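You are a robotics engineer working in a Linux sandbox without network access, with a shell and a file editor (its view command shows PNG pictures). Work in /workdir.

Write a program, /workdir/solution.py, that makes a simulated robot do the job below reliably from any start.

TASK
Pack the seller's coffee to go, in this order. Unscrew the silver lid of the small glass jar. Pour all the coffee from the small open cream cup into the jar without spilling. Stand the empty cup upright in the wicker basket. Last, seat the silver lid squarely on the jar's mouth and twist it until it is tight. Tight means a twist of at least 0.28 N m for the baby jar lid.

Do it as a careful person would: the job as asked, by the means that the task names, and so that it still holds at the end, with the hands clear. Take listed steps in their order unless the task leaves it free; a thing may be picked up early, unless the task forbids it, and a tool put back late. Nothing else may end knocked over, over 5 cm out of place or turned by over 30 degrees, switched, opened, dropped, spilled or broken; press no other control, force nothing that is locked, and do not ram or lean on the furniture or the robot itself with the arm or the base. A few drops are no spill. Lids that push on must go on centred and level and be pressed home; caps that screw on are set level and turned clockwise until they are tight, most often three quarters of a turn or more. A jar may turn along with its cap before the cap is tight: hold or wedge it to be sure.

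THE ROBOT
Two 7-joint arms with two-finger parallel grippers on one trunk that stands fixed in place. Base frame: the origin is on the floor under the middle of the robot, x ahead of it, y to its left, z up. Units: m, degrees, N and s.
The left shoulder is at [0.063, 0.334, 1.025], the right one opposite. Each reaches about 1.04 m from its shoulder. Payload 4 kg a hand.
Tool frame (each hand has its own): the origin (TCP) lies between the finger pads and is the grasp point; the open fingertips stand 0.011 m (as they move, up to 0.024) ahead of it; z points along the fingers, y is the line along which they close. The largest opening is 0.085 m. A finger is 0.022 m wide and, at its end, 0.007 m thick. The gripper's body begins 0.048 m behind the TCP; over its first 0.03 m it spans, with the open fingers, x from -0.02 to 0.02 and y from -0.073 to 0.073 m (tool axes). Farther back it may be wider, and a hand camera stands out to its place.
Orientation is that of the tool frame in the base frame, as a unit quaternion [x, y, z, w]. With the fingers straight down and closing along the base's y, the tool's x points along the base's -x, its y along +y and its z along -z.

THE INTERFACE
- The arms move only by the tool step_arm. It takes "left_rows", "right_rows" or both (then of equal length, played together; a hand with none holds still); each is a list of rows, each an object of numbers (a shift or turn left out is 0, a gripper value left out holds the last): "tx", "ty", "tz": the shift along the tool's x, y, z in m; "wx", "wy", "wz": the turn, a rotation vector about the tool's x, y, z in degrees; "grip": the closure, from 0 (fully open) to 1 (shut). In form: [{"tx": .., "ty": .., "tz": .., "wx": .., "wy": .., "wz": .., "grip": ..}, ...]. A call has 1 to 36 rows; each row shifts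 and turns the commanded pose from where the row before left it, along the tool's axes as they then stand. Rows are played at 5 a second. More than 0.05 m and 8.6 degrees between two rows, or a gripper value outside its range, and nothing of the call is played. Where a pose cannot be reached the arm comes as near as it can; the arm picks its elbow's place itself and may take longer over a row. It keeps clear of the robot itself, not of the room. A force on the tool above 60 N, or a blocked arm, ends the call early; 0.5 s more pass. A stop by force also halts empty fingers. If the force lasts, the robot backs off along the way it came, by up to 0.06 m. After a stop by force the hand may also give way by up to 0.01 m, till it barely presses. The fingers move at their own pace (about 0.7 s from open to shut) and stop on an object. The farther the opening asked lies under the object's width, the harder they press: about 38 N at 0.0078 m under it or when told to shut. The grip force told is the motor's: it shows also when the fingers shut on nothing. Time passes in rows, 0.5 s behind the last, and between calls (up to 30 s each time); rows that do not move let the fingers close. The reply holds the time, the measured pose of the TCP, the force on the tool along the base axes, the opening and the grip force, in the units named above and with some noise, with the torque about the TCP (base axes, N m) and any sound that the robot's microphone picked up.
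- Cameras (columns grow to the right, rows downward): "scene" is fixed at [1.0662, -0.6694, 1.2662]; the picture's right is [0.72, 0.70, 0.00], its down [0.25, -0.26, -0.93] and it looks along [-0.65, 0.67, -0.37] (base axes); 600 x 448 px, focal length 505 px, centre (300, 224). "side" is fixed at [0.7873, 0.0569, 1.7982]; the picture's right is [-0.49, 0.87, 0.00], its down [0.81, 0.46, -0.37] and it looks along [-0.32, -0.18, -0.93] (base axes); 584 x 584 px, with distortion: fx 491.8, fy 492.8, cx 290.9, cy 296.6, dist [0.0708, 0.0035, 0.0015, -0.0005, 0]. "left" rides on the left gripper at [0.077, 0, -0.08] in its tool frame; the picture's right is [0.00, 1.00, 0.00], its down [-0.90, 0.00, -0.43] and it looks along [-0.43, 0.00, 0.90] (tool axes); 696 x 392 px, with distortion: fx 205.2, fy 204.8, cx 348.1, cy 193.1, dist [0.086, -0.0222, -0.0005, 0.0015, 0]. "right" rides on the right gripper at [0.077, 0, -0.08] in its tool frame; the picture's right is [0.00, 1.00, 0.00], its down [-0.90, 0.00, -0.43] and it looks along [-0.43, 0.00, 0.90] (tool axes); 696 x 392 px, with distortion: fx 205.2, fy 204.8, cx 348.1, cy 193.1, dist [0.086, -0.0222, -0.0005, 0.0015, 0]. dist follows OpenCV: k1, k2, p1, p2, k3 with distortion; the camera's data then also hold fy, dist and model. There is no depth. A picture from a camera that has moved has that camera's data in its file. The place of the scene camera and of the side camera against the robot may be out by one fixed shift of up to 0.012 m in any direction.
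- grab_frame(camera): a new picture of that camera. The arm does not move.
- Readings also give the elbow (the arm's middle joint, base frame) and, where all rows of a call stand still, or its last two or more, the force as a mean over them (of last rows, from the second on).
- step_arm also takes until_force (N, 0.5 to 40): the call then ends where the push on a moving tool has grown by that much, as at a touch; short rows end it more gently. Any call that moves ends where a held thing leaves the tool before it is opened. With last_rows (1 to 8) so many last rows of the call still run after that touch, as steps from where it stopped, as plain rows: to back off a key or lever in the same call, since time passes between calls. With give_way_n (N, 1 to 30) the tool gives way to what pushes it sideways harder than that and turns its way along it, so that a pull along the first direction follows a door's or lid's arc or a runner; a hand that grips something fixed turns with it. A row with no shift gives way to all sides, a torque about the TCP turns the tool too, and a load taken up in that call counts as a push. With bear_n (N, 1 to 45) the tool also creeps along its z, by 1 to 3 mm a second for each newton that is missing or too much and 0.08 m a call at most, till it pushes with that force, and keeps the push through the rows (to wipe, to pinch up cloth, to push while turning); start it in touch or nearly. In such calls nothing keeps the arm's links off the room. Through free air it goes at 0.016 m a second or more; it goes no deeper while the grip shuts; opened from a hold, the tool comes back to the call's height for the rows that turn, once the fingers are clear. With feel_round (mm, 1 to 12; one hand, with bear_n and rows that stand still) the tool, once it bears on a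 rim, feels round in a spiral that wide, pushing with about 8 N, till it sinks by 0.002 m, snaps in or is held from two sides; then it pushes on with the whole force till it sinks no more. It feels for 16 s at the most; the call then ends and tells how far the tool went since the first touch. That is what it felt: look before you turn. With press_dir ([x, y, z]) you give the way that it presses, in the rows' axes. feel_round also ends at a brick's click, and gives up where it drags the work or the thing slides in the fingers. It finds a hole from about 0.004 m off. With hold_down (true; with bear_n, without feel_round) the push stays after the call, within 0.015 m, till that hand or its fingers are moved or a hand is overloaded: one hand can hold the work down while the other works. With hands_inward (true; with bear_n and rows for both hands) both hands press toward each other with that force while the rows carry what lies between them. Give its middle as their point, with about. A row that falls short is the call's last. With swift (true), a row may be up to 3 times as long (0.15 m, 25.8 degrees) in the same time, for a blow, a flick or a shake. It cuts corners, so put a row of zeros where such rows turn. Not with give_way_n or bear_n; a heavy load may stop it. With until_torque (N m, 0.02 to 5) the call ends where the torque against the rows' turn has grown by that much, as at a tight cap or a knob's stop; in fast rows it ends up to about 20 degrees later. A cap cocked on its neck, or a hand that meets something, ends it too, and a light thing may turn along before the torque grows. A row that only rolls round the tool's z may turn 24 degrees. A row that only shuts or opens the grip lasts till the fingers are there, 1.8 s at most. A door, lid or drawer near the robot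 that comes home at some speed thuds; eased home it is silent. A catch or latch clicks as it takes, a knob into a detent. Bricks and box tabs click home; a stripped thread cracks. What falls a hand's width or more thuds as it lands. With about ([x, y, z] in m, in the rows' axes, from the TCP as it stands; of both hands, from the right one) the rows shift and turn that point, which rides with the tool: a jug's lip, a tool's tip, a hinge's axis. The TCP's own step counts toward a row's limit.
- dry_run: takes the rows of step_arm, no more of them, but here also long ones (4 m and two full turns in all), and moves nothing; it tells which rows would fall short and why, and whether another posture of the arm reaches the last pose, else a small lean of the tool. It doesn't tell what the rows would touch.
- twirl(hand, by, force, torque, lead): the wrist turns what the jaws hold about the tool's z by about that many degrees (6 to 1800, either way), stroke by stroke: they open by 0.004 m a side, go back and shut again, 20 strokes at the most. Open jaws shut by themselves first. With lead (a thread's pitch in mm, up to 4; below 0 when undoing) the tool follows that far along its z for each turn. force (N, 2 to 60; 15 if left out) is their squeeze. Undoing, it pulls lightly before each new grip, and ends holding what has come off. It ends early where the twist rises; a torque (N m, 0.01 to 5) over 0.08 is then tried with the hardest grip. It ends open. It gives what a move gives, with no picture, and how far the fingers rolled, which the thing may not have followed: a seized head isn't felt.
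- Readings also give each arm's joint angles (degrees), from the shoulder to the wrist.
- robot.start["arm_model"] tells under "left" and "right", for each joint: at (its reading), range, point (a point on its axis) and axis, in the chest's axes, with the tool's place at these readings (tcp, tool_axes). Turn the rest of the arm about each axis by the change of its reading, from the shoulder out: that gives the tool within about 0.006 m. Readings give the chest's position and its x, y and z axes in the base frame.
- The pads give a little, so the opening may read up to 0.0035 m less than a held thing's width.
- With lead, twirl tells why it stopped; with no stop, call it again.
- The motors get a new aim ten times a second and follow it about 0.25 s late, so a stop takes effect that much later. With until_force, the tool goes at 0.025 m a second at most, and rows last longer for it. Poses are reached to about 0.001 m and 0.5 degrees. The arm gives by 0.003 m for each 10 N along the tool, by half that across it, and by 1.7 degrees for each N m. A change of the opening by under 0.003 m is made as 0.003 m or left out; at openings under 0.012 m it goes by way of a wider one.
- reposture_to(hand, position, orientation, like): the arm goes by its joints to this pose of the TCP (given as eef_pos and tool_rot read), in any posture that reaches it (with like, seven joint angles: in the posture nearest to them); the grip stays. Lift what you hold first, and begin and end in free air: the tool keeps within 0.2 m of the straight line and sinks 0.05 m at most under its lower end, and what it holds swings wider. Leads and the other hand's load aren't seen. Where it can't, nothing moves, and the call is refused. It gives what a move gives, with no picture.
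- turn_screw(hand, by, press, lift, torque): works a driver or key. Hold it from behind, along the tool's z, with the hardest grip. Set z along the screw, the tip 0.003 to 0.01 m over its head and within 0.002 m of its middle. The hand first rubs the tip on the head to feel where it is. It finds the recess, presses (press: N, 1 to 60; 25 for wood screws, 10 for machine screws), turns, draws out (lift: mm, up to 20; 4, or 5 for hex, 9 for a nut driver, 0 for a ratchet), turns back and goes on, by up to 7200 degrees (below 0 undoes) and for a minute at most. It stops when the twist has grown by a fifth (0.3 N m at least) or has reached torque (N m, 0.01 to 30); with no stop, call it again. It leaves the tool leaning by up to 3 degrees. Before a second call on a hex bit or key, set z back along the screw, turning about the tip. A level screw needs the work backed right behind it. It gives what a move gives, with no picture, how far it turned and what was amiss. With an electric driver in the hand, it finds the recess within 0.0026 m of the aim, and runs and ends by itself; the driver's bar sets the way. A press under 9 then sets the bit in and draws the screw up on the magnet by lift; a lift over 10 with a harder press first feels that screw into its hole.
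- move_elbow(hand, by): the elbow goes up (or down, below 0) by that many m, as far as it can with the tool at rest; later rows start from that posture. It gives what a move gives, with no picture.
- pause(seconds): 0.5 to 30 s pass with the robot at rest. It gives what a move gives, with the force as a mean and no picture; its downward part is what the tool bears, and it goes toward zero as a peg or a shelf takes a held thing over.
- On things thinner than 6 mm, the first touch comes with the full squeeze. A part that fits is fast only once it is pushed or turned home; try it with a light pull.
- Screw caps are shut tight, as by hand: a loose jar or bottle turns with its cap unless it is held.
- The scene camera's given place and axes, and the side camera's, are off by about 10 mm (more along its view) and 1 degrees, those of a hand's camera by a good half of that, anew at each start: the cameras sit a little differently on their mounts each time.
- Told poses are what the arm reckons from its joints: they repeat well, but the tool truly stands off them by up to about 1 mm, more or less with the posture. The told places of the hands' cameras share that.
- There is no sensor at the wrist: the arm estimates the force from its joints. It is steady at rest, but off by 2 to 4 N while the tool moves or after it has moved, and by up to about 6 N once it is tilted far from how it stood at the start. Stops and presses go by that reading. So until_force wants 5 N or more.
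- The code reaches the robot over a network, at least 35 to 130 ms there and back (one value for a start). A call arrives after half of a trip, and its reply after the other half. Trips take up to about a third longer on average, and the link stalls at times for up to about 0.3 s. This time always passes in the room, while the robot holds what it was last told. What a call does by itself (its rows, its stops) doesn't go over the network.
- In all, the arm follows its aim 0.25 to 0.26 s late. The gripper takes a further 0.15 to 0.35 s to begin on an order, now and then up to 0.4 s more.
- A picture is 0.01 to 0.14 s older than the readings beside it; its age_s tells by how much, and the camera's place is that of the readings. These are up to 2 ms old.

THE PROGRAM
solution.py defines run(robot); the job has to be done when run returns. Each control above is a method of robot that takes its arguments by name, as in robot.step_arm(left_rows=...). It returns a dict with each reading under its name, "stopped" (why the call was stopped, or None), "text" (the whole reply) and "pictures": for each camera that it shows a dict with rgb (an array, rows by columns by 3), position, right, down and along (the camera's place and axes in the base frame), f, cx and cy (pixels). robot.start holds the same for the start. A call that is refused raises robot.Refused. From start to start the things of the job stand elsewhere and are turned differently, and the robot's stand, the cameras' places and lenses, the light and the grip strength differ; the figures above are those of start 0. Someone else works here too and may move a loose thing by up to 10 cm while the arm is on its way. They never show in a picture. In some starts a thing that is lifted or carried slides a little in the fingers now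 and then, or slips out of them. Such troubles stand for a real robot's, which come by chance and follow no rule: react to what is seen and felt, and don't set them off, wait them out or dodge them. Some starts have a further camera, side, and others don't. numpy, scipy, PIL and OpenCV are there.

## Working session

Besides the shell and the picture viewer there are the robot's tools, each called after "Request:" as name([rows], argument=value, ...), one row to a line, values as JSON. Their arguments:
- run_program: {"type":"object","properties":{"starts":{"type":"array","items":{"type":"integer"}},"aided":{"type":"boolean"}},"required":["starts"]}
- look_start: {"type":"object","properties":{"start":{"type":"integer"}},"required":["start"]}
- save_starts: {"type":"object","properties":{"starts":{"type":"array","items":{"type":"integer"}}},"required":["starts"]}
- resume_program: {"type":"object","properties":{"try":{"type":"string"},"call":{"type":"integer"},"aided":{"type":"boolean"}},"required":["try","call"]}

Start 0 reads:
t: 0.0
left_eef_pos: [0.3641, 0.0936, 1.1893]
left_tool_rot: [0.001, 1.0, 0.0, 0.0]
left_contact_force: [0.0, 0.0, 0.0]
left_ft_torque: [0.0, 0.0, 0.0]
left_grip_width: 0.0853
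left_finger_force: 0.0
left_joint angles: [34.5, 10.6, -4.1, 68.3, 0.7, 101.1, 141.7]
left_elbow: [0.1268, 0.2909, 1.4378]
right_eef_pos: [0.3769, -0.2637, 1.1883]
right_tool_rot: [0.002, 1.0, 0.001, 0.0]
right_contact_force: [0.0, 0.0, 0.0]
right_ft_torque: [0.0, 0.0, 0.0]
right_grip_width: 0.0853
right_finger_force: 0.1
right_joint angles: [10.8, 1.9, -0.7, 78.5, -0.1, 99.6, 168.3]
right_elbow: [0.0741, -0.333, 1.445]
chest position: [0.0001, -0.0001, 1.0248]
chest axes: [[1.0, -0.0004, 0.0], [0.0004, 1.0, 0.0], [0.0, 0.0, 1.0]]
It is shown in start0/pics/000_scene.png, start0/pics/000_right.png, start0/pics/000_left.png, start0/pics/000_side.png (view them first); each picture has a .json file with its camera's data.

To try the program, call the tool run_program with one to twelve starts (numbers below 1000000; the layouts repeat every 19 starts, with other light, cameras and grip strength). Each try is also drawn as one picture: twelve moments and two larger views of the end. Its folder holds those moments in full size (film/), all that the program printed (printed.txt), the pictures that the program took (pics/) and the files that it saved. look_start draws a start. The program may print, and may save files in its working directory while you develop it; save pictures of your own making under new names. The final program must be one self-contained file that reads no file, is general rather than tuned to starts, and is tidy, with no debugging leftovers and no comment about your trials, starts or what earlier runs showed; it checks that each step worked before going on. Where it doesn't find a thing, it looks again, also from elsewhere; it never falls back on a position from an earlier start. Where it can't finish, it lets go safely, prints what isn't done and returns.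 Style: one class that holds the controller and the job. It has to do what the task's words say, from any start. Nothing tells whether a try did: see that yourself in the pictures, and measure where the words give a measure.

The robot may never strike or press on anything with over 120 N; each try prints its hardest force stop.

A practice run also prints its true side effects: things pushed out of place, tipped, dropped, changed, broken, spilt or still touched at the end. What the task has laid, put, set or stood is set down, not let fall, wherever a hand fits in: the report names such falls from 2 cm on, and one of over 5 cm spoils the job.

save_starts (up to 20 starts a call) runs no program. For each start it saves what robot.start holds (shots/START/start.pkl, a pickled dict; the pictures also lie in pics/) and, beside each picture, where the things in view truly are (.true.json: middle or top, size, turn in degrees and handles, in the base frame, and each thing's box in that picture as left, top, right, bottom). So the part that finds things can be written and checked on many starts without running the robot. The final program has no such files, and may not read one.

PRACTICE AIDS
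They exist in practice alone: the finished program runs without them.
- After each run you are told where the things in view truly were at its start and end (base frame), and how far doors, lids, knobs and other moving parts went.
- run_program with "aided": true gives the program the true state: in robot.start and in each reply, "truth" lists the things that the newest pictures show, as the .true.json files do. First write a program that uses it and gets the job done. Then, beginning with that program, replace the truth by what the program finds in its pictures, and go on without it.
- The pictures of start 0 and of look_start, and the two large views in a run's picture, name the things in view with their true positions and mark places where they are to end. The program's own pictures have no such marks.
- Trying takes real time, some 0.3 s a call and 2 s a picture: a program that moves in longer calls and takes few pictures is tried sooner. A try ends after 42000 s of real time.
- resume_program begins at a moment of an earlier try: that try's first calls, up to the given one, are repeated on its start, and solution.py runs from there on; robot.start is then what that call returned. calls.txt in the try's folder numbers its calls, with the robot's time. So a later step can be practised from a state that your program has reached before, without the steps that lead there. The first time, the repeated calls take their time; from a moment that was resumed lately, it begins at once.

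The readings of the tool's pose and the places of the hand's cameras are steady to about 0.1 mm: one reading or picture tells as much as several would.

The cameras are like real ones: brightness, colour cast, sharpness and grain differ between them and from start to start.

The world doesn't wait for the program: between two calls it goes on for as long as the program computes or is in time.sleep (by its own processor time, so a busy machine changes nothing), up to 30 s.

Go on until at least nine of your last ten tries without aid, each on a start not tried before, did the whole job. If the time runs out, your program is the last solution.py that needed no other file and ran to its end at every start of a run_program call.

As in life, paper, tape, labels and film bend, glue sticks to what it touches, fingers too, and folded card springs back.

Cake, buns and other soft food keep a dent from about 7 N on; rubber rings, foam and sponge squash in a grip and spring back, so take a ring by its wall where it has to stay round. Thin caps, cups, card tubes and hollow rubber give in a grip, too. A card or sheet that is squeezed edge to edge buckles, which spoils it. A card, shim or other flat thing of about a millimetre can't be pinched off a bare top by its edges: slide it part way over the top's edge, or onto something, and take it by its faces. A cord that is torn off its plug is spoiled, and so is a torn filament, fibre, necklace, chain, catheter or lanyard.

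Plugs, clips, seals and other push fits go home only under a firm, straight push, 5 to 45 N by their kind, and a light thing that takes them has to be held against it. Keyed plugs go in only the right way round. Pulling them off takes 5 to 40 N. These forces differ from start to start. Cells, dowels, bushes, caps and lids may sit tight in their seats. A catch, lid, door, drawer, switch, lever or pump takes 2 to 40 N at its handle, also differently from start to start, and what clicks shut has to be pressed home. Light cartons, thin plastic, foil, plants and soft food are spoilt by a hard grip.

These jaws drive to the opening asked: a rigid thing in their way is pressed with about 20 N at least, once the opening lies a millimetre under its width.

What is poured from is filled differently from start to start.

```bash
cd /workdir; ls -laR . | head -50; for f in start0/pics/*.json; do echo $f; cat $f; echo; done; nproc; free -g; python3 -c "import cv2, scipy, numpy; print(cv2.__version__, scipy.__version__, numpy.__version__)"
```

```text
.:
total 16
drwxr-xr-x  4 agent agent 4096 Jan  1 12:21 .
drwxr-xr-x 22 root  root  4096 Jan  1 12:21 ..
drwxr-xr-x  2 agent agent 4096 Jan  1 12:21 pics
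drwxr-xr-x  3 agent agent 4096 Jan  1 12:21 start0

./pics:
total 8
drwxr-xr-x 2 agent agent 4096 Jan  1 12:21 .
drwxr-xr-x 4 agent agent 4096 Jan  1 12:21 ..

./start0:
total 12
drwxr-xr-x 3 agent agent 4096 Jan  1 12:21 .
drwxr-xr-x 4 agent agent 4096 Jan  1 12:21 ..
drwxr-xr-x 2 agent agent 4096 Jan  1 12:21 pics

./start0/pics:
total 1728
drwxr-xr-x 2 agent agent   4096 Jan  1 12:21 .
drwxr-xr-x 3 agent agent   4096 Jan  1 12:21 ..
-rw-r--r-- 1 agent agent    275 Jan  1  1970 000_left.json
-rw-r--r-- 1 agent agent 397978 Jan  1  1970 000_left.png
-rw-r--r-- 1 agent agent    272 Jan  1  1970 000_right.json
-rw-r--r-- 1 agent agent 397053 Jan  1  1970 000_right.png
-rw-r--r-- 1 agent agent    197 Jan  1  1970 000_scene.json
-rw-r--r-- 1 agent agent 427155 Jan  1  1970 000_scene.png
-rw-r--r-- 1 agent agent    274 Jan  1  1970 000_side.json
-rw-r--r-- 1 agent agent 514049 Jan  1  1970 000_side.png
start0/pics/000_left.json
{"position": [0.2878, 0.0934, 1.2695], "right": [0.0016, 1.0, -0.0004], "down": [0.9029, -0.0013, 0.4298], "along": [0.4298, -0.0011, -0.9029], "f": 205.2, "cx": 348.1, "cy": 193.1, "fy": 204.8, "dist": [0.086, -0.0222, -0.0005, 0.0015, 0], "model": "radial", "age_s": 0.103}
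start0/pics/000_right.json
{"position": [0.2995, -0.2637, 1.2679], "right": [0.0033, 1.0, 0.0014], "down": [0.9026, -0.0036, 0.4304], "along": [0.4304, -0.0, -0.9026], "f": 205.2, "cx": 348.1, "cy": 193.1, "fy": 204.8, "dist": [0.086, -0.0222, -0.0005, 0.0015, 0], "model": "radial", "age_s": 0.099}
start0/pics/000_scene.json
{"position": [1.0662, -0.6694, 1.2662], "right": [0.7188, 0.6952, 0.0], "down": [0.2538, -0.2624, -0.931], "along": [-0.6472, 0.6692, -0.3651], "f": 505.4, "cx": 300.0, "cy": 224.0, "age_s": 0.118}
start0/pics/000_side.json
{"position": [0.7873, 0.0569, 1.7982], "right": [-0.4931, 0.87, 0.0], "down": [0.8086, 0.4583, -0.3689], "along": [-0.3209, -0.1819, -0.9295], "f": 491.8, "cx": 290.9, "cy": 296.6, "fy": 492.8, "dist": [0.0708, 0.0035, 0.0015, -0.0005, 0], "model": "radial", "age_s": 0.124}
2
               total        used        free      shared  buff/cache   available
Mem:               3           0           3           0           0           3
Swap:              0           0           0
4.12.0 1.16.1 2.3.5
```

View /workdir/start0/pics/000_scene.png

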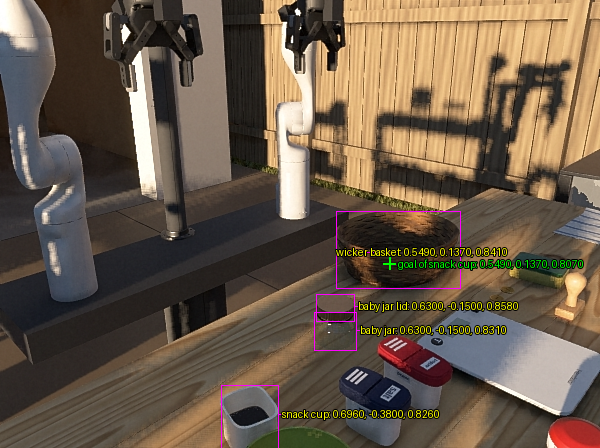

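View /workdir/start0/pics/000_right.png

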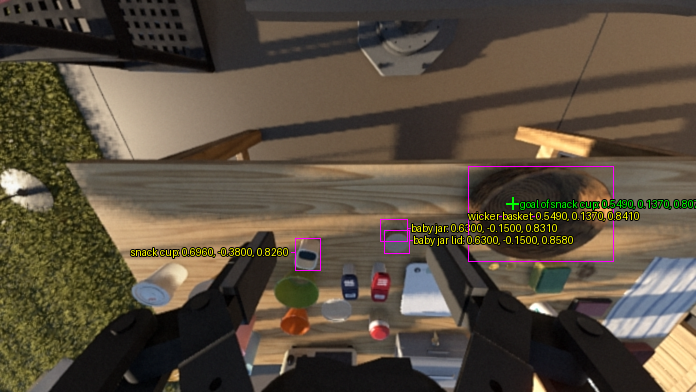

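View /workdir/start0/pics/000_left.png

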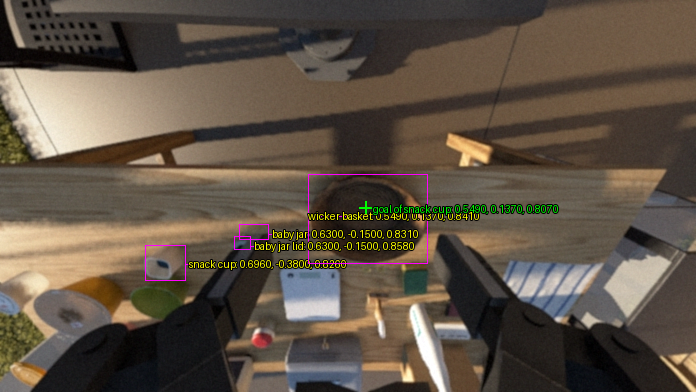

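View /workdir/start0/pics/000_side.png

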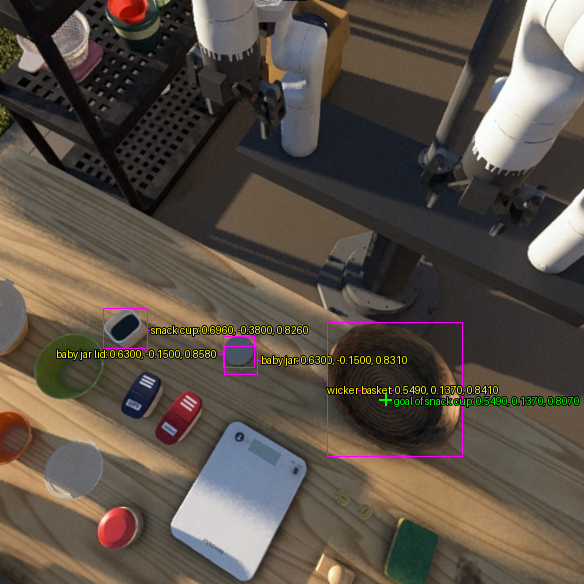

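Request:
save_starts(starts=[0,1,2,3,4,5,6,7,8,9,10,11,12,13,14,15,16,17,18])

```text
shots/0: start.pkl, pics/000_scene.true.json, pics/000_right.true.json, pics/000_left.true.json, pics/000_side.true.json
shots/1: start.pkl, pics/000_scene.true.json, pics/000_right.true.json, pics/000_left.true.json, pics/000_side.true.json
shots/2: start.pkl, pics/000_scene.true.json, pics/000_right.true.json, pics/000_left.true.json, pics/000_side.true.json
shots/3: start.pkl, pics/000_scene.true.json, pics/000_right.true.json, pics/000_left.true.json, pics/000_side.true.json
shots/4: start.pkl, pics/000_scene.true.json, pics/000_right.true.json, pics/000_left.true.json, pics/000_side.true.json
shots/5: start.pkl, pics/000_scene.true.json, pics/000_right.true.json, pics/000_left.true.json, pics/000_side.true.json
shots/6: start.pkl, pics/000_scene.true.json, pics/000_right.true.json, pics/000_left.true.json, pics/000_side.true.json
shots/7: start.pkl, pics/000_scene.true.json, pics/000_right.true.json, pics/000_left.true.json, pics/000_side.true.json
shots/8: start.pkl, pics/000_scene.true.json, pics/000_right.true.json, pics/000_left.true.json, pics/000_side.true.json
shots/9: start.pkl, pics/000_scene.true.json, pics/000_right.true.json, pics/000_left.true.json, pics/000_side.true.json
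shots/10: start.pkl, pics/000_scene.true.json, pics/000_right.true.json, pics/000_left.true.json, pics/000_side.true.json
shots/11: start.pkl, pics/000_scene.true.json, pics/000_right.true.json, pics/000_left.true.json, pics/000_side.true.json
shots/12: start.pkl, pics/000_scene.true.json, pics/000_right.true.json, pics/000_left.true.json, pics/000_side.true.json
shots/13: start.pkl, pics/000_scene.true.json, pics/000_right.true.json, pics/000_left.true.json, pics/000_side.true.json
shots/14: start.pkl, pics/000_scene.true.json, pics/000_right.true.json, pics/000_left.true.json, pics/000_side.true.json
shots/15: start.pkl, pics/000_scene.true.json, pics/000_right.true.json, pics/000_left.true.json, pics/000_side.true.json
shots/16: start.pkl, pics/000_scene.true.json, pics/000_right.true.json, pics/000_left.true.json, pics/000_side.true.json
shots/17: start.pkl, pics/000_scene.true.json, pics/000_right.true.json, pics/000_left.true.json, pics/000_side.true.json
shots/18: start.pkl, pics/000_scene.true.json, pics/000_right.true.json, pics/000_left.true.json, pics/000_side.true.json
```

```bash
cd /workdir; ls shots/0 shots/0/pics; cat shots/0/pics/000_scene.true.json; echo; python3 -c "
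import pickle
s=pickle.load(open('shots/0/start.pkl','rb'))
for k,v in s.items():
    if k=='pictures':
        for c,p in v.items(): print(c,{a:(b if a!='rgb' else b.shape) for a,b in p.items()})
    else: print(k,':',v)
"
```

```text
shots/0:
pics
start.pkl

shots/0/pics:
000_left.json
000_left.png
000_left.true.json
000_right.json
000_right.png
000_right.true.json
000_scene.json
000_scene.png
000_scene.true.json
000_side.json
000_side.png
000_side.true.json
{"time_s": 0.0, "things": [{"name": "baby jar", "centre": [0.63, -0.15, 0.831], "size": [0.066, 0.066, 0.062], "yaw": 180.0, "tilt": 0, "foot_top_z": [0.8, 0.862], "box": [314, 312, 356, 350]}, {"name": "snack cup", "centre": [0.696, -0.38, 0.826], "size": [0.062, 0.054, 0.052], "yaw": 164.0, "tilt": 0, "foot_top_z": [0.8, 0.852], "box": [221, 385, 278, 448]}, {"name": "wicker basket", "top": [0.549, 0.137, 0.807], "size": [0.15, 0.125], "yaw": -104.0}, {"name": "wicker basket", "centre": [0.549, 0.137, 0.841], "size": [0.262, 0.213, 0.082], "yaw": -104.0, "tilt": 0, "foot_top_z": [0.8, 0.882], "box": [336, 211, 460, 288]}, {"name": "baby jar lid", "centre": [0.63, -0.15, 0.858], "size": [0.058, 0.058, 0.015], "yaw": 180.0, "tilt": 0, "foot_top_z": [0.85, 0.865], "box": [316, 294, 354, 321]}]}
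stopped : None
text : t: 0.0
left_eef_pos: [0.3641, 0.0936, 1.1893]
left_tool_rot: [0.001, 1.0, 0.0, 0.0]
left_contact_force: [0.0, 0.0, 0.0]
left_ft_torque: [0.0, 0.0, 0.0]
left_grip_width: 0.0853
left_finger_force: 0.0
left_joint angles: [34.5, 10.6, -4.1, 68.3, 0.7, 101.1, 141.7]
left_elbow: [0.1268, 0.2909, 1.4378]
right_eef_pos: [0.3769, -0.2637, 1.1883]
right_tool_rot: [0.002, 1.0, 0.001, 0.0]
right_contact_force: [0.0, 0.0, 0.0]
right_ft_torque: [0.0, 0.0, 0.0]
right_grip_width: 0.0853
right_finger_force: 0.1
right_joint angles: [10.8, 1.9, -0.7, 78.5, -0.1, 99.6, 168.3]
right_elbow: [0.0741, -0.333, 1.445]
chest position: [0.0001, -0.0001, 1.0248]
chest axes: [[1.0, -0.0004, 0.0], [0.0004, 1.0, 0.0], [0.0, 0.0, 1.0]]
t : 0.0
left_eef_pos : [0.3641, 0.0936, 1.1893]
left_tool_rot : [0.001, 1.0, 0.0, 0.0]
left_contact_force : [0.0, 0.0, 0.0]
left_ft_torque : [0.0, 0.0, 0.0]
left_grip_width : 0.0853
left_finger_force : 0.0
left_joint angles : [34.5, 10.6, -4.1, 68.3, 0.7, 101.1, 141.7]
left_elbow : [0.1268, 0.2909, 1.4378]
right_eef_pos : [0.3769, -0.2637, 1.1883]
right_tool_rot : [0.002, 1.0, 0.001, 0.0]
right_contact_force : [0.0, 0.0, 0.0]
right_ft_torque : [0.0, 0.0, 0.0]
right_grip_width : 0.0853
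right_finger_force : 0.1
right_joint angles : [10.8, 1.9, -0.7, 78.5, -0.1, 99.6, 168.3]
right_elbow : [0.0741, -0.333, 1.445]
chest position : [0.0001, -0.0001, 1.0248]
chest axes : [[1.0, -0.0004, 0.0], [0.0004, 1.0, 0.0], [0.0, 0.0, 1.0]]
scene {'position': array([ 1.0662, -0.6694,  1.2662]), 'right': array([0.7188, 0.6952, 0.    ]), 'down': array([ 0.2538, -0.2624, -0.931 ]), 'along': array([-0.6472,  0.6692, -0.3651]), 'f': 505.4, 'cx': 300.0, 'cy': 224.0, 'age_s': 0.118, 'rgb': (448, 600, 3)}
right {'position': array([ 0.2995, -0.2637,  1.2679]), 'right': array([0.0033, 1.    , 0.0014]), 'down': array([ 0.9026, -0.0036,  0.4304]), 'along': array([ 0.4304, -0.    , -0.9026]), 'f': 205.2, 'cx': 348.1, 'cy': 193.1, 'fy': 204.8, 'dist': array([ 0.086 , -0.0222, -0.0005,  0.0015,  0.    ]), 'model': 'radial', 'age_s': 0.099, 'rgb': (392, 696, 3)}
left {'position': array([0.2878, 0.0934, 1.2695]), 'right': array([ 1.6e-03,  1.0e+00, -4.0e-04]), 'down': array([ 0.9029, -0.0013,  0.4298]), 'along': array([ 0.4298, -0.0011, -0.9029]), 'f': 205.2, 'cx': 348.1, 'cy': 193.1, 'fy': 204.8, 'dist': array([ 0.086 , -0.0222, -0.0005,  0.0015,  0.    ]), 'model': 'radial', 'age_s': 0.103, 'rgb': (392, 696, 3)}
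side {'position': array([0.7873, 0.0569, 1.7982]), 'right': array([-0.4931,  0.87  ,  0.    ]), 'down': array([ 0.8086,  0.4583, -0.3689]), 'along': array([-0.3209, -0.1819, -0.9295]), 'f': 491.8, 'cx': 290.9, 'cy': 296.6, 'fy': 492.8, 'dist': array([ 0.0708,  0.0035,  0.0015, -0.0005,  0.    ]), 'model': 'radial', 'age_s': 0.124, 'rgb': (584, 584, 3)}
arm_model : {'left': {'at': [34.54, 10.65, -4.07, 68.32, 0.74, 101.1, 141.65], 'range': [[-175.0, 175.0], [-126.0, 126.0], [-175.0, 175.0], [2.0, 145.0], [-175.0, 175.0], [-117.0, 117.0], [-175.0, 175.0]], 'point': [[0.06, 0.33, -0.1284], [0.063, 0.3344, 0.0], [0.0987, 0.3176, 0.2068], [0.1267, 0.2906, 0.4136], [0.2831, 0.1586, 0.4537], [0.3644, 0.0939, 0.474], [0.3642, 0.0937, 0.3066]], 'axis': [[0.0, 0.0, -1.0], [0.567, 0.8237, 0.0], [0.1522, -0.1048, 0.9828], [0.623, 0.7821, -0.0131], [0.7692, -0.6095, 0.1919], [0.6211, 0.7837, -0.0005], [-0.0008, 0.0, -1.0]], 'slides': [False, False, False, False, False, False, False], 'tcp': [0.3641, 0.0937, 0.1645], 'tool_axes': [[-1.0, 0.0009, 0.0008], [0.0009, 1.0, 0.0], [-0.0008, 0.0, -1.0]]}, 'right': {'at': [10.83, 1.89, -0.69, 78.48, -0.09, 99.59, 168.3], 'range': [[-175.0, 175.0], [-126.0, 126.0], [-175.0, 175.0], [2.0, 145.0], [-175.0, 175.0], [-117.0, 117.0], [-175.0, 175.0]], 'point': [[0.06, -0.33, -0.1284], [0.061, -0.3353, 0.0], [0.069, -0.3402, 0.2103], [0.0746, -0.3327, 0.4205], [0.2747, -0.2854, 0.4554], [0.377, -0.2644, 0.4731], [0.377, -0.2639, 0.3057]], 'axis': [[0.0, 0.0, 1.0], [-0.188, 0.9822, 0.0], [-0.0324, -0.0062, -0.9995], [-0.1997, 0.9799, 0.0004], [-0.9661, -0.1969, -0.1673], [-0.2, 0.9798, 0.0019], [-0.0003, -0.002, 1.0]], 'slides': [False, False, False, False, False, False, False], 'tcp': [0.377, -0.2636, 0.1636], 'tool_axes': [[-1.0, 0.0028, -0.0003], [0.0028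, 1.0, 0.002], [0.0003, 0.002, -1.0]]}}
```

```bash
cd /workdir; cat > tools_summ.py <<'E'
import pickle,json,glob,sys
import numpy as np
for i in map(int,sys.argv[1:]):
    s=pickle.load(open(f'shots/{i}/start.pkl','rb'))
    th={}
    for f in glob.glob(f'shots/{i}/pics/*.true.json'):
        for t in json.load(open(f))['things']:
            th[t['name']+('_top' if 'top' in t else '')]=t
    print(i, list(s['pictures']), 'chest',s['chest position'], np.round(np.degrees(np.arctan2(s['chest axes'][0][1],s['chest axes'][0][0])),1),'L',s['left_eef_pos'],'R',s['right_eef_pos'], s['pictures']['scene']['position'], s['pictures']['left']['rgb'].shape, s['pictures']['left']['f'])
    for k,t in sorted(th.items()):
        print('     ',k,t.get('centre',t.get('top')),t['size'],t['yaw'],t.get('foot_top_z'))
E
python3 tools_summ.py $(seq 0 18)
```

```text
0 ['scene', 'right', 'left', 'side'] chest [0.0001, -0.0001, 1.0248] -0.0 L [0.3641, 0.0936, 1.1893] R [0.3769, -0.2637, 1.1883] [ 1.0662 -0.6694  1.2662] (392, 696, 3) 205.2
      baby jar [0.63, -0.15, 0.831] [0.066, 0.066, 0.062] 180.0 [0.8, 0.862]
      baby jar lid [0.63, -0.15, 0.858] [0.058, 0.058, 0.015] 180.0 [0.85, 0.865]
      snack cup [0.696, -0.38, 0.826] [0.062, 0.054, 0.052] 164.0 [0.8, 0.852]
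      wicker basket [0.549, 0.137, 0.841] [0.262, 0.213, 0.082] -104.0 [0.8, 0.882]
      wicker basket_top [0.549, 0.137, 0.807] [0.15, 0.125] -104.0 None
1 ['scene', 'right', 'left', 'side'] chest [0.0, 0.0, 1.0248] -0.0 L [0.3571, 0.1202, 1.1771] R [0.3291, -0.1806, 1.2261] [1.2033 0.5262 1.3233] (392, 696, 3) 205.2
      baby jar [0.63, -0.1, 0.831] [0.066, 0.066, 0.062] 180.0 [0.8, 0.862]
      snack cup [0.533, -0.411, 0.826] [0.062, 0.054, 0.052] 49.0 [0.8, 0.852]
      wicker basket_top [0.547, 0.383, 0.807] [0.15, 0.125] -178.0 None
2 ['scene', 'right', 'left', 'side'] chest [-0.0001, 0.0003, 1.0248] -0.0 L [0.4514, 0.0887, 1.113] R [0.3809, -0.2576, 1.1636] [1.0872 0.2716 1.3377] (392, 696, 3) 205.2
      baby jar [0.63, -0.15, 0.831] [0.066, 0.066, 0.062] 180.0 [0.8, 0.862]
      baby jar lid [0.63, -0.15, 0.858] [0.058, 0.058, 0.015] 180.0 [0.85, 0.865]
      coin [0.76, 0.15, 0.801] [0.024, 0.024, 0.002] 180.0 [0.8, 0.802]Traceback (most recent call last):
  File "/workdir/tools_summ.py", line 11, in <module>
    print('     ',k,t.get('centre',t.get('top')),t['size'],t['yaw'],t.get('foot_top_z'))
                                                 ~^^^^^^^^
KeyError: 'size'
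```

```bash
cd /workdir; mkdir -p v; cat > mont.py <<'E'
import sys,cv2,numpy as np
def mont(files,out,cols,scale=1.0,labels=None):
    ims=[f if isinstance(f,np.ndarray) else cv2.imread(f) for f in files]
    ims=[cv2.resize(i,None,fx=scale,fy=scale,interpolation=cv2.INTER_AREA if scale<1 else cv2.INTER_CUBIC) for i in ims]
    h=max(i.shape[0] for i in ims);w=max(i.shape[1] for i in ims)
    rows=(len(ims)+cols-1)//cols
    M=np.zeros((rows*h,cols*w,3),np.uint8)
    for k,i in enumerate(ims):
        r,c=divmod(k,cols);M[r*h:r*h+i.shape[0],c*w:c*w+i.shape[1]]=i
        if labels: cv2.putText(M,str(labels[k]),(c*w+4,r*h+16),0,0.55,(0,255,255),2)
    cv2.imwrite(out,M)
if __name__=='__main__':
    mont(sys.argv[4:],sys.argv[1],int(sys.argv[2]),float(sys.argv[3]),[f.split('/')[-1][:-4] for f in sys.argv[4:]])
E
python3 -c "
from mont import mont
mont([f'shots/{i}/pics/000_scene.png' for i in range(9)],'v/a.png',3,1,list(range(9)))
mont([f'shots/{i}/pics/000_scene.png' for i in range(9,19)],'v/b.png',4,.8,list(range(9,19)))
"
```

```text
(no output)
```

View /workdir/v/a.png

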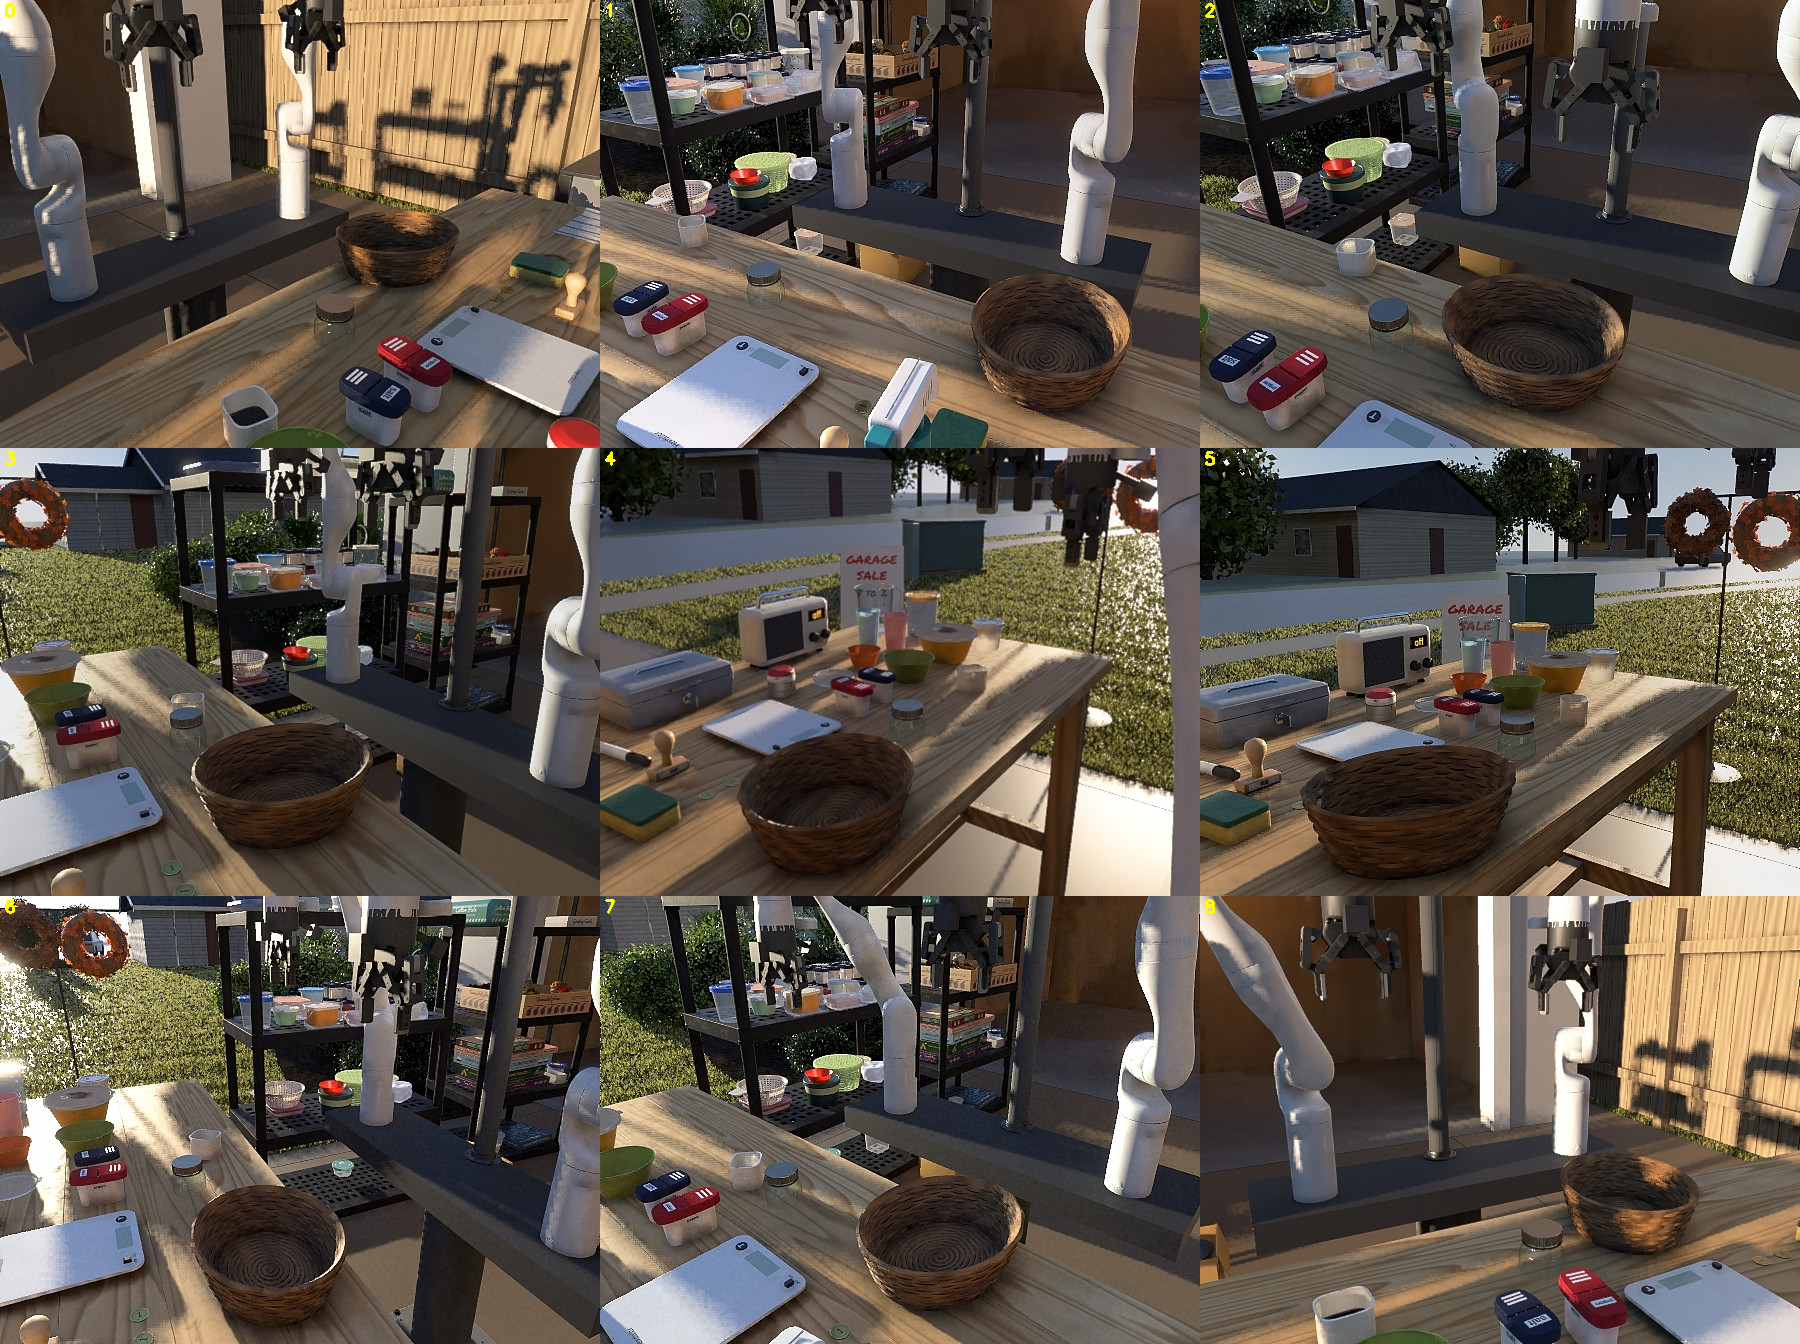

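View /workdir/v/b.png

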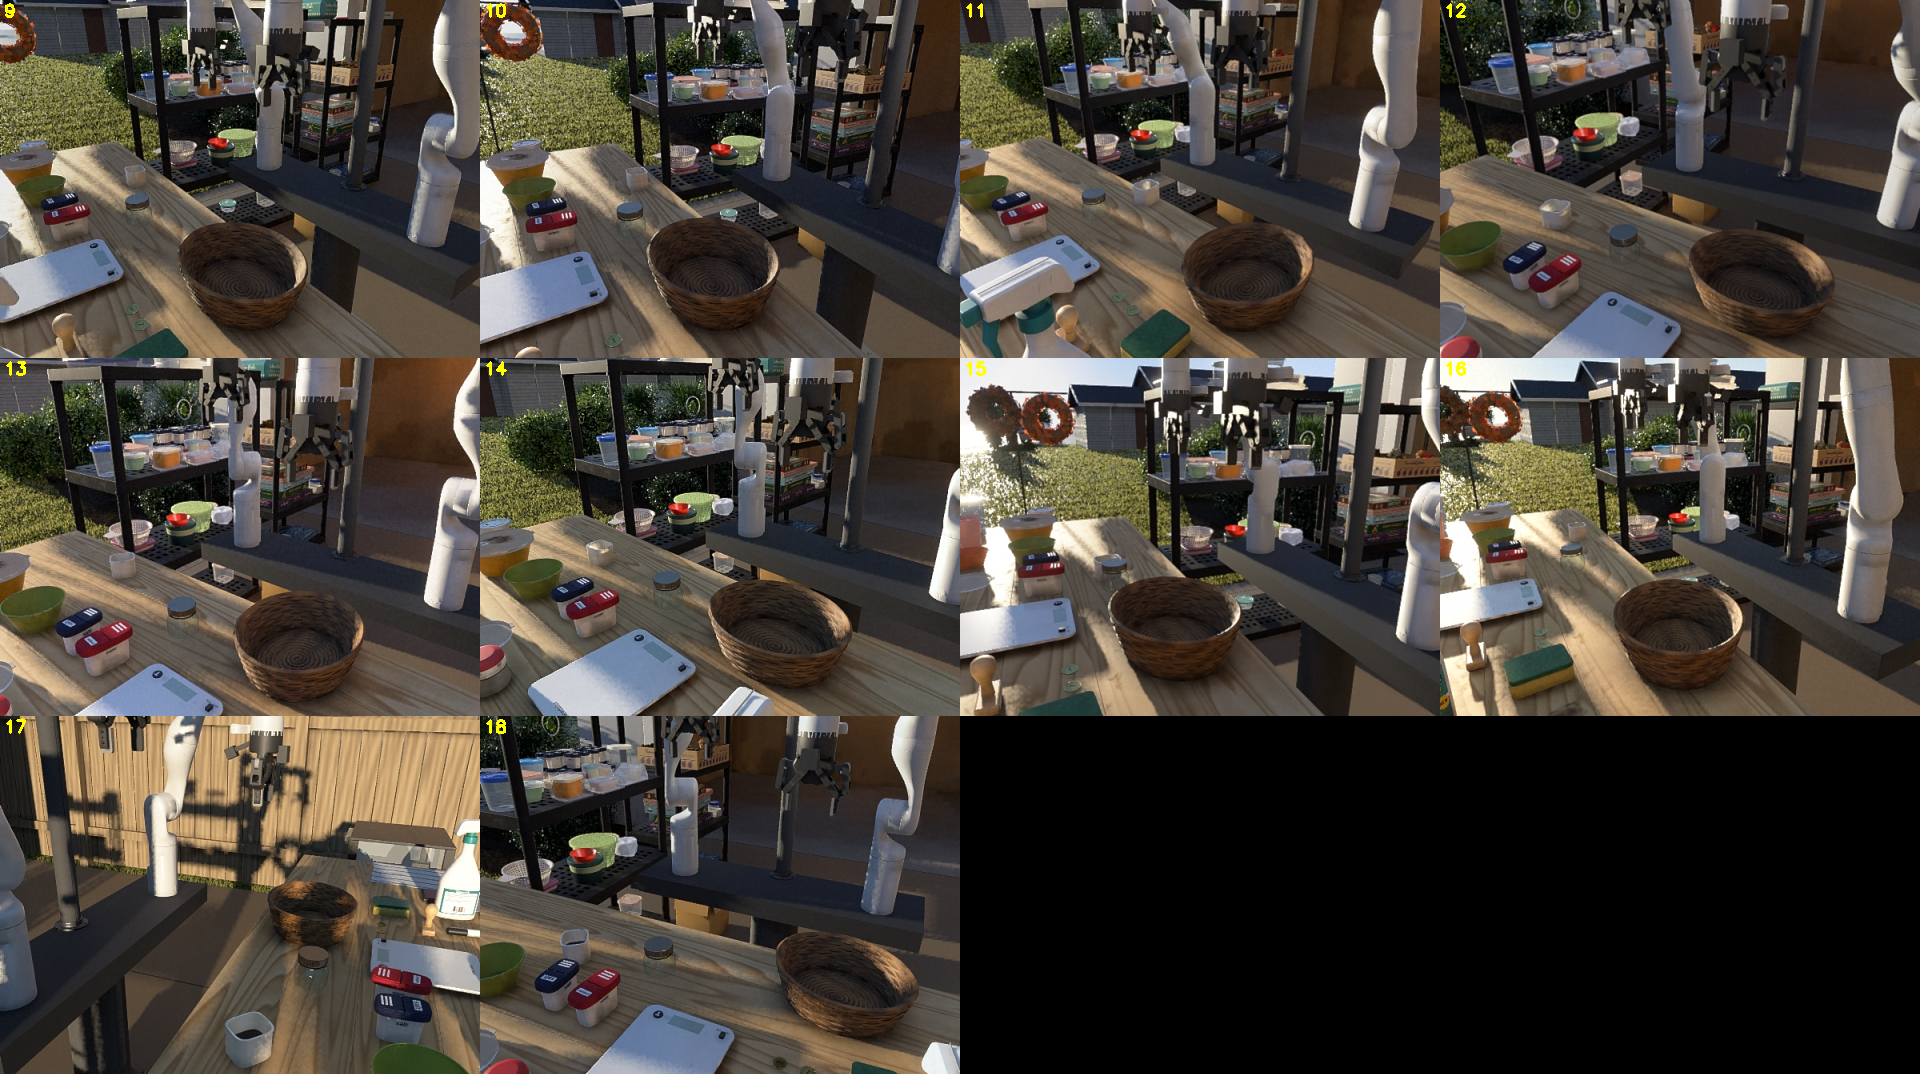

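```bash
cd /workdir; cat > tools_summ.py <<'E'
import pickle,json,glob,sys
import numpy as np
for i in map(int,sys.argv[1:]):
    s=pickle.load(open(f'shots/{i}/start.pkl','rb'))
    th={}
    for f in glob.glob(f'shots/{i}/pics/*.true.json'):
        for t in json.load(open(f))['things']:
            th[t['name']+('_top' if 'top' in t else '')]=t
    g=lambda n:(th[n].get('centre',th[n].get('top')),th[n].get('yaw')) if n in th else None
    print(i, 'side' in s['pictures'],'L',np.round(s['left_eef_pos'],2),'R',np.round(s['right_eef_pos'],2),'jar',g('baby jar'),'cup',g('snack cup'),'bas',g('wicker basket_top'), [k for k in th if k not in('baby jar','baby jar lid','snack cup','wicker basket','wicker basket_top')])
E
python3 tools_summ.py $(seq 0 18)
```

```text
0 True L [0.36 0.09 1.19] R [ 0.38 -0.26  1.19] jar ([0.63, -0.15, 0.831], 180.0) cup ([0.696, -0.38, 0.826], 164.0) bas ([0.549, 0.137, 0.807], -104.0) []
1 True L [0.36 0.12 1.18] R [ 0.33 -0.18  1.23] jar ([0.63, -0.1, 0.831], 180.0) cup ([0.533, -0.411, 0.826], 49.0) bas ([0.547, 0.383, 0.807], -178.0) []
2 True L [0.45 0.09 1.11] R [ 0.38 -0.26  1.16] jar ([0.63, -0.15, 0.831], 180.0) cup ([0.495, -0.339, 0.826], 112.0) bas ([0.568, 0.055, 0.807], 92.0) ['scale power switch', 'coin']
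3 True L [0.34 0.15 1.2 ] R [ 0.34 -0.15  1.21] jar ([0.63, -0.05, 0.831], 180.0) cup ([0.59, -0.155, 0.826], -26.0) bas ([0.579, 0.214, 0.807], 180.0) []
4 True L [0.37 0.03 1.23] R [ 0.38 -0.27  1.14] jar ([0.63, -0.15, 0.831], 180.0) cup ([0.654, -0.448, 0.826], -125.0) bas ([0.555, 0.141, 0.807], 102.0) []
5 True L [0.36 0.1  1.16] R [ 0.31 -0.22  1.24] jar ([0.63, -0.1, 0.831], 180.0) cup ([0.644, -0.328, 0.826], 124.0) bas ([0.565, 0.219, 0.807], 68.0) []
6 True L [0.41 0.2  1.16] R [ 0.4  -0.23  1.18] jar ([0.68, -0.05, 0.831], 180.0) cup ([0.611, -0.192, 0.826], 140.0) bas ([0.62, 0.245, 0.807], 89.0) []
7 True L [0.37 0.08 1.18] R [ 0.45 -0.3   1.11] jar ([0.63, -0.1, 0.831], 180.0) cup ([0.64, -0.203, 0.826], 49.0) bas ([0.572, 0.214, 0.807], 175.0) ['salt-labeled shaker flap', 'pepper-labeled shaker flap', 'salt-labeled shaker top']
8 True L [0.36 0.11 1.15] R [ 0.36 -0.28  1.18] jar ([0.63, -0.1, 0.831], 180.0) cup ([0.665, -0.384, 0.826], 93.0) bas ([0.569, 0.1, 0.807], 161.0) []
9 True L [0.43 0.15 1.11] R [ 0.41 -0.2   1.11] jar ([0.68, -0.1, 0.831], 180.0) cup ([0.599, -0.338, 0.826], -94.0) bas ([0.622, 0.272, 0.807], 93.0) []
10 True L [0.35 0.13 1.16] R [ 0.39 -0.24  1.18] jar ([0.68, -0.1, 0.831], 180.0) cup ([0.576, -0.353, 0.826], -92.0) bas ([0.621, 0.17, 0.807], 88.0) []
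11 True L [0.37 0.09 1.14] R [ 0.4  -0.23  1.14] jar ([0.63, -0.15, 0.831], 180.0) cup ([0.487, -0.12, 0.826], -174.0) bas ([0.577, 0.306, 0.807], -180.0) []
12 True L [0.54 0.05 1.14] R [ 0.37 -0.28  1.21] jar ([0.63, -0.15, 0.831], 180.0) cup ([0.618, -0.372, 0.826], -74.0) bas ([0.6, 0.139, 0.807], 92.0) ['scale power switch', 'kitchen scale tare button', 'coin', 'pepper-labeled shaker flap', 'pepper-labeled shaker top']
13 True L [0.44 0.13 1.11] R [ 0.32 -0.19  1.2 ] jar ([0.63, -0.05, 0.831], 180.0) cup ([0.552, -0.369, 0.826], -37.0) bas ([0.566, 0.19, 0.807], 1.0) ['scale power switch', 'kitchen scale tare button']
14 True L [0.45 0.11 1.11] R [ 0.33 -0.18  1.2 ] jar ([0.63, -0.1, 0.831], 180.0) cup ([0.621, -0.404, 0.826], 98.0) bas ([0.6, 0.17, 0.807], -90.0) ['scale power switch']
15 True L [0.42 0.18 1.11] R [ 0.43 -0.17  1.11] jar ([0.63, -0.05, 0.831], 180.0) cup ([0.634, -0.126, 0.826], 6.0) bas ([0.581, 0.245, 0.807], -83.0) ['salt-labeled shaker flap', 'pepper-labeled shaker flap']
16 True L [0.37 0.06 1.15] R [ 0.4  -0.23  1.18] jar ([0.63, -0.15, 0.831], 180.0) cup ([0.554, -0.418, 0.826], -93.0) bas ([0.551, 0.328, 0.807], -99.0) []
17 True L [0.45 0.1  1.11] R [ 0.29 -0.24  1.23] jar ([0.63, -0.15, 0.831], 180.0) cup ([0.573, -0.385, 0.826], 49.0) bas ([0.586, 0.099, 0.807], 102.0) ['scale power switch', 'coin']
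18 True L [0.43 0.17 1.11] R [ 0.35 -0.15  1.19] jar ([0.68, -0.05, 0.831], 180.0) cup ([0.717, -0.236, 0.826], -143.0) bas ([0.619, 0.305, 0.807], -112.0) []
```

```bash
cd /workdir; python3 -c "
from mont import mont
import os
L=[i for i in range(19) if os.path.exists(f'shots/{i}/pics/000_side.png')][:12]
mont([f'shots/{i}/pics/000_side.png' for i in L],'v/a.png',4,.75,L)
mont([f'shots/{i}/pics/000_right.png' for i in range(1,7)],'v/b.png',2,1,list(range(1,7)))
"
```

```text
(no output)
```

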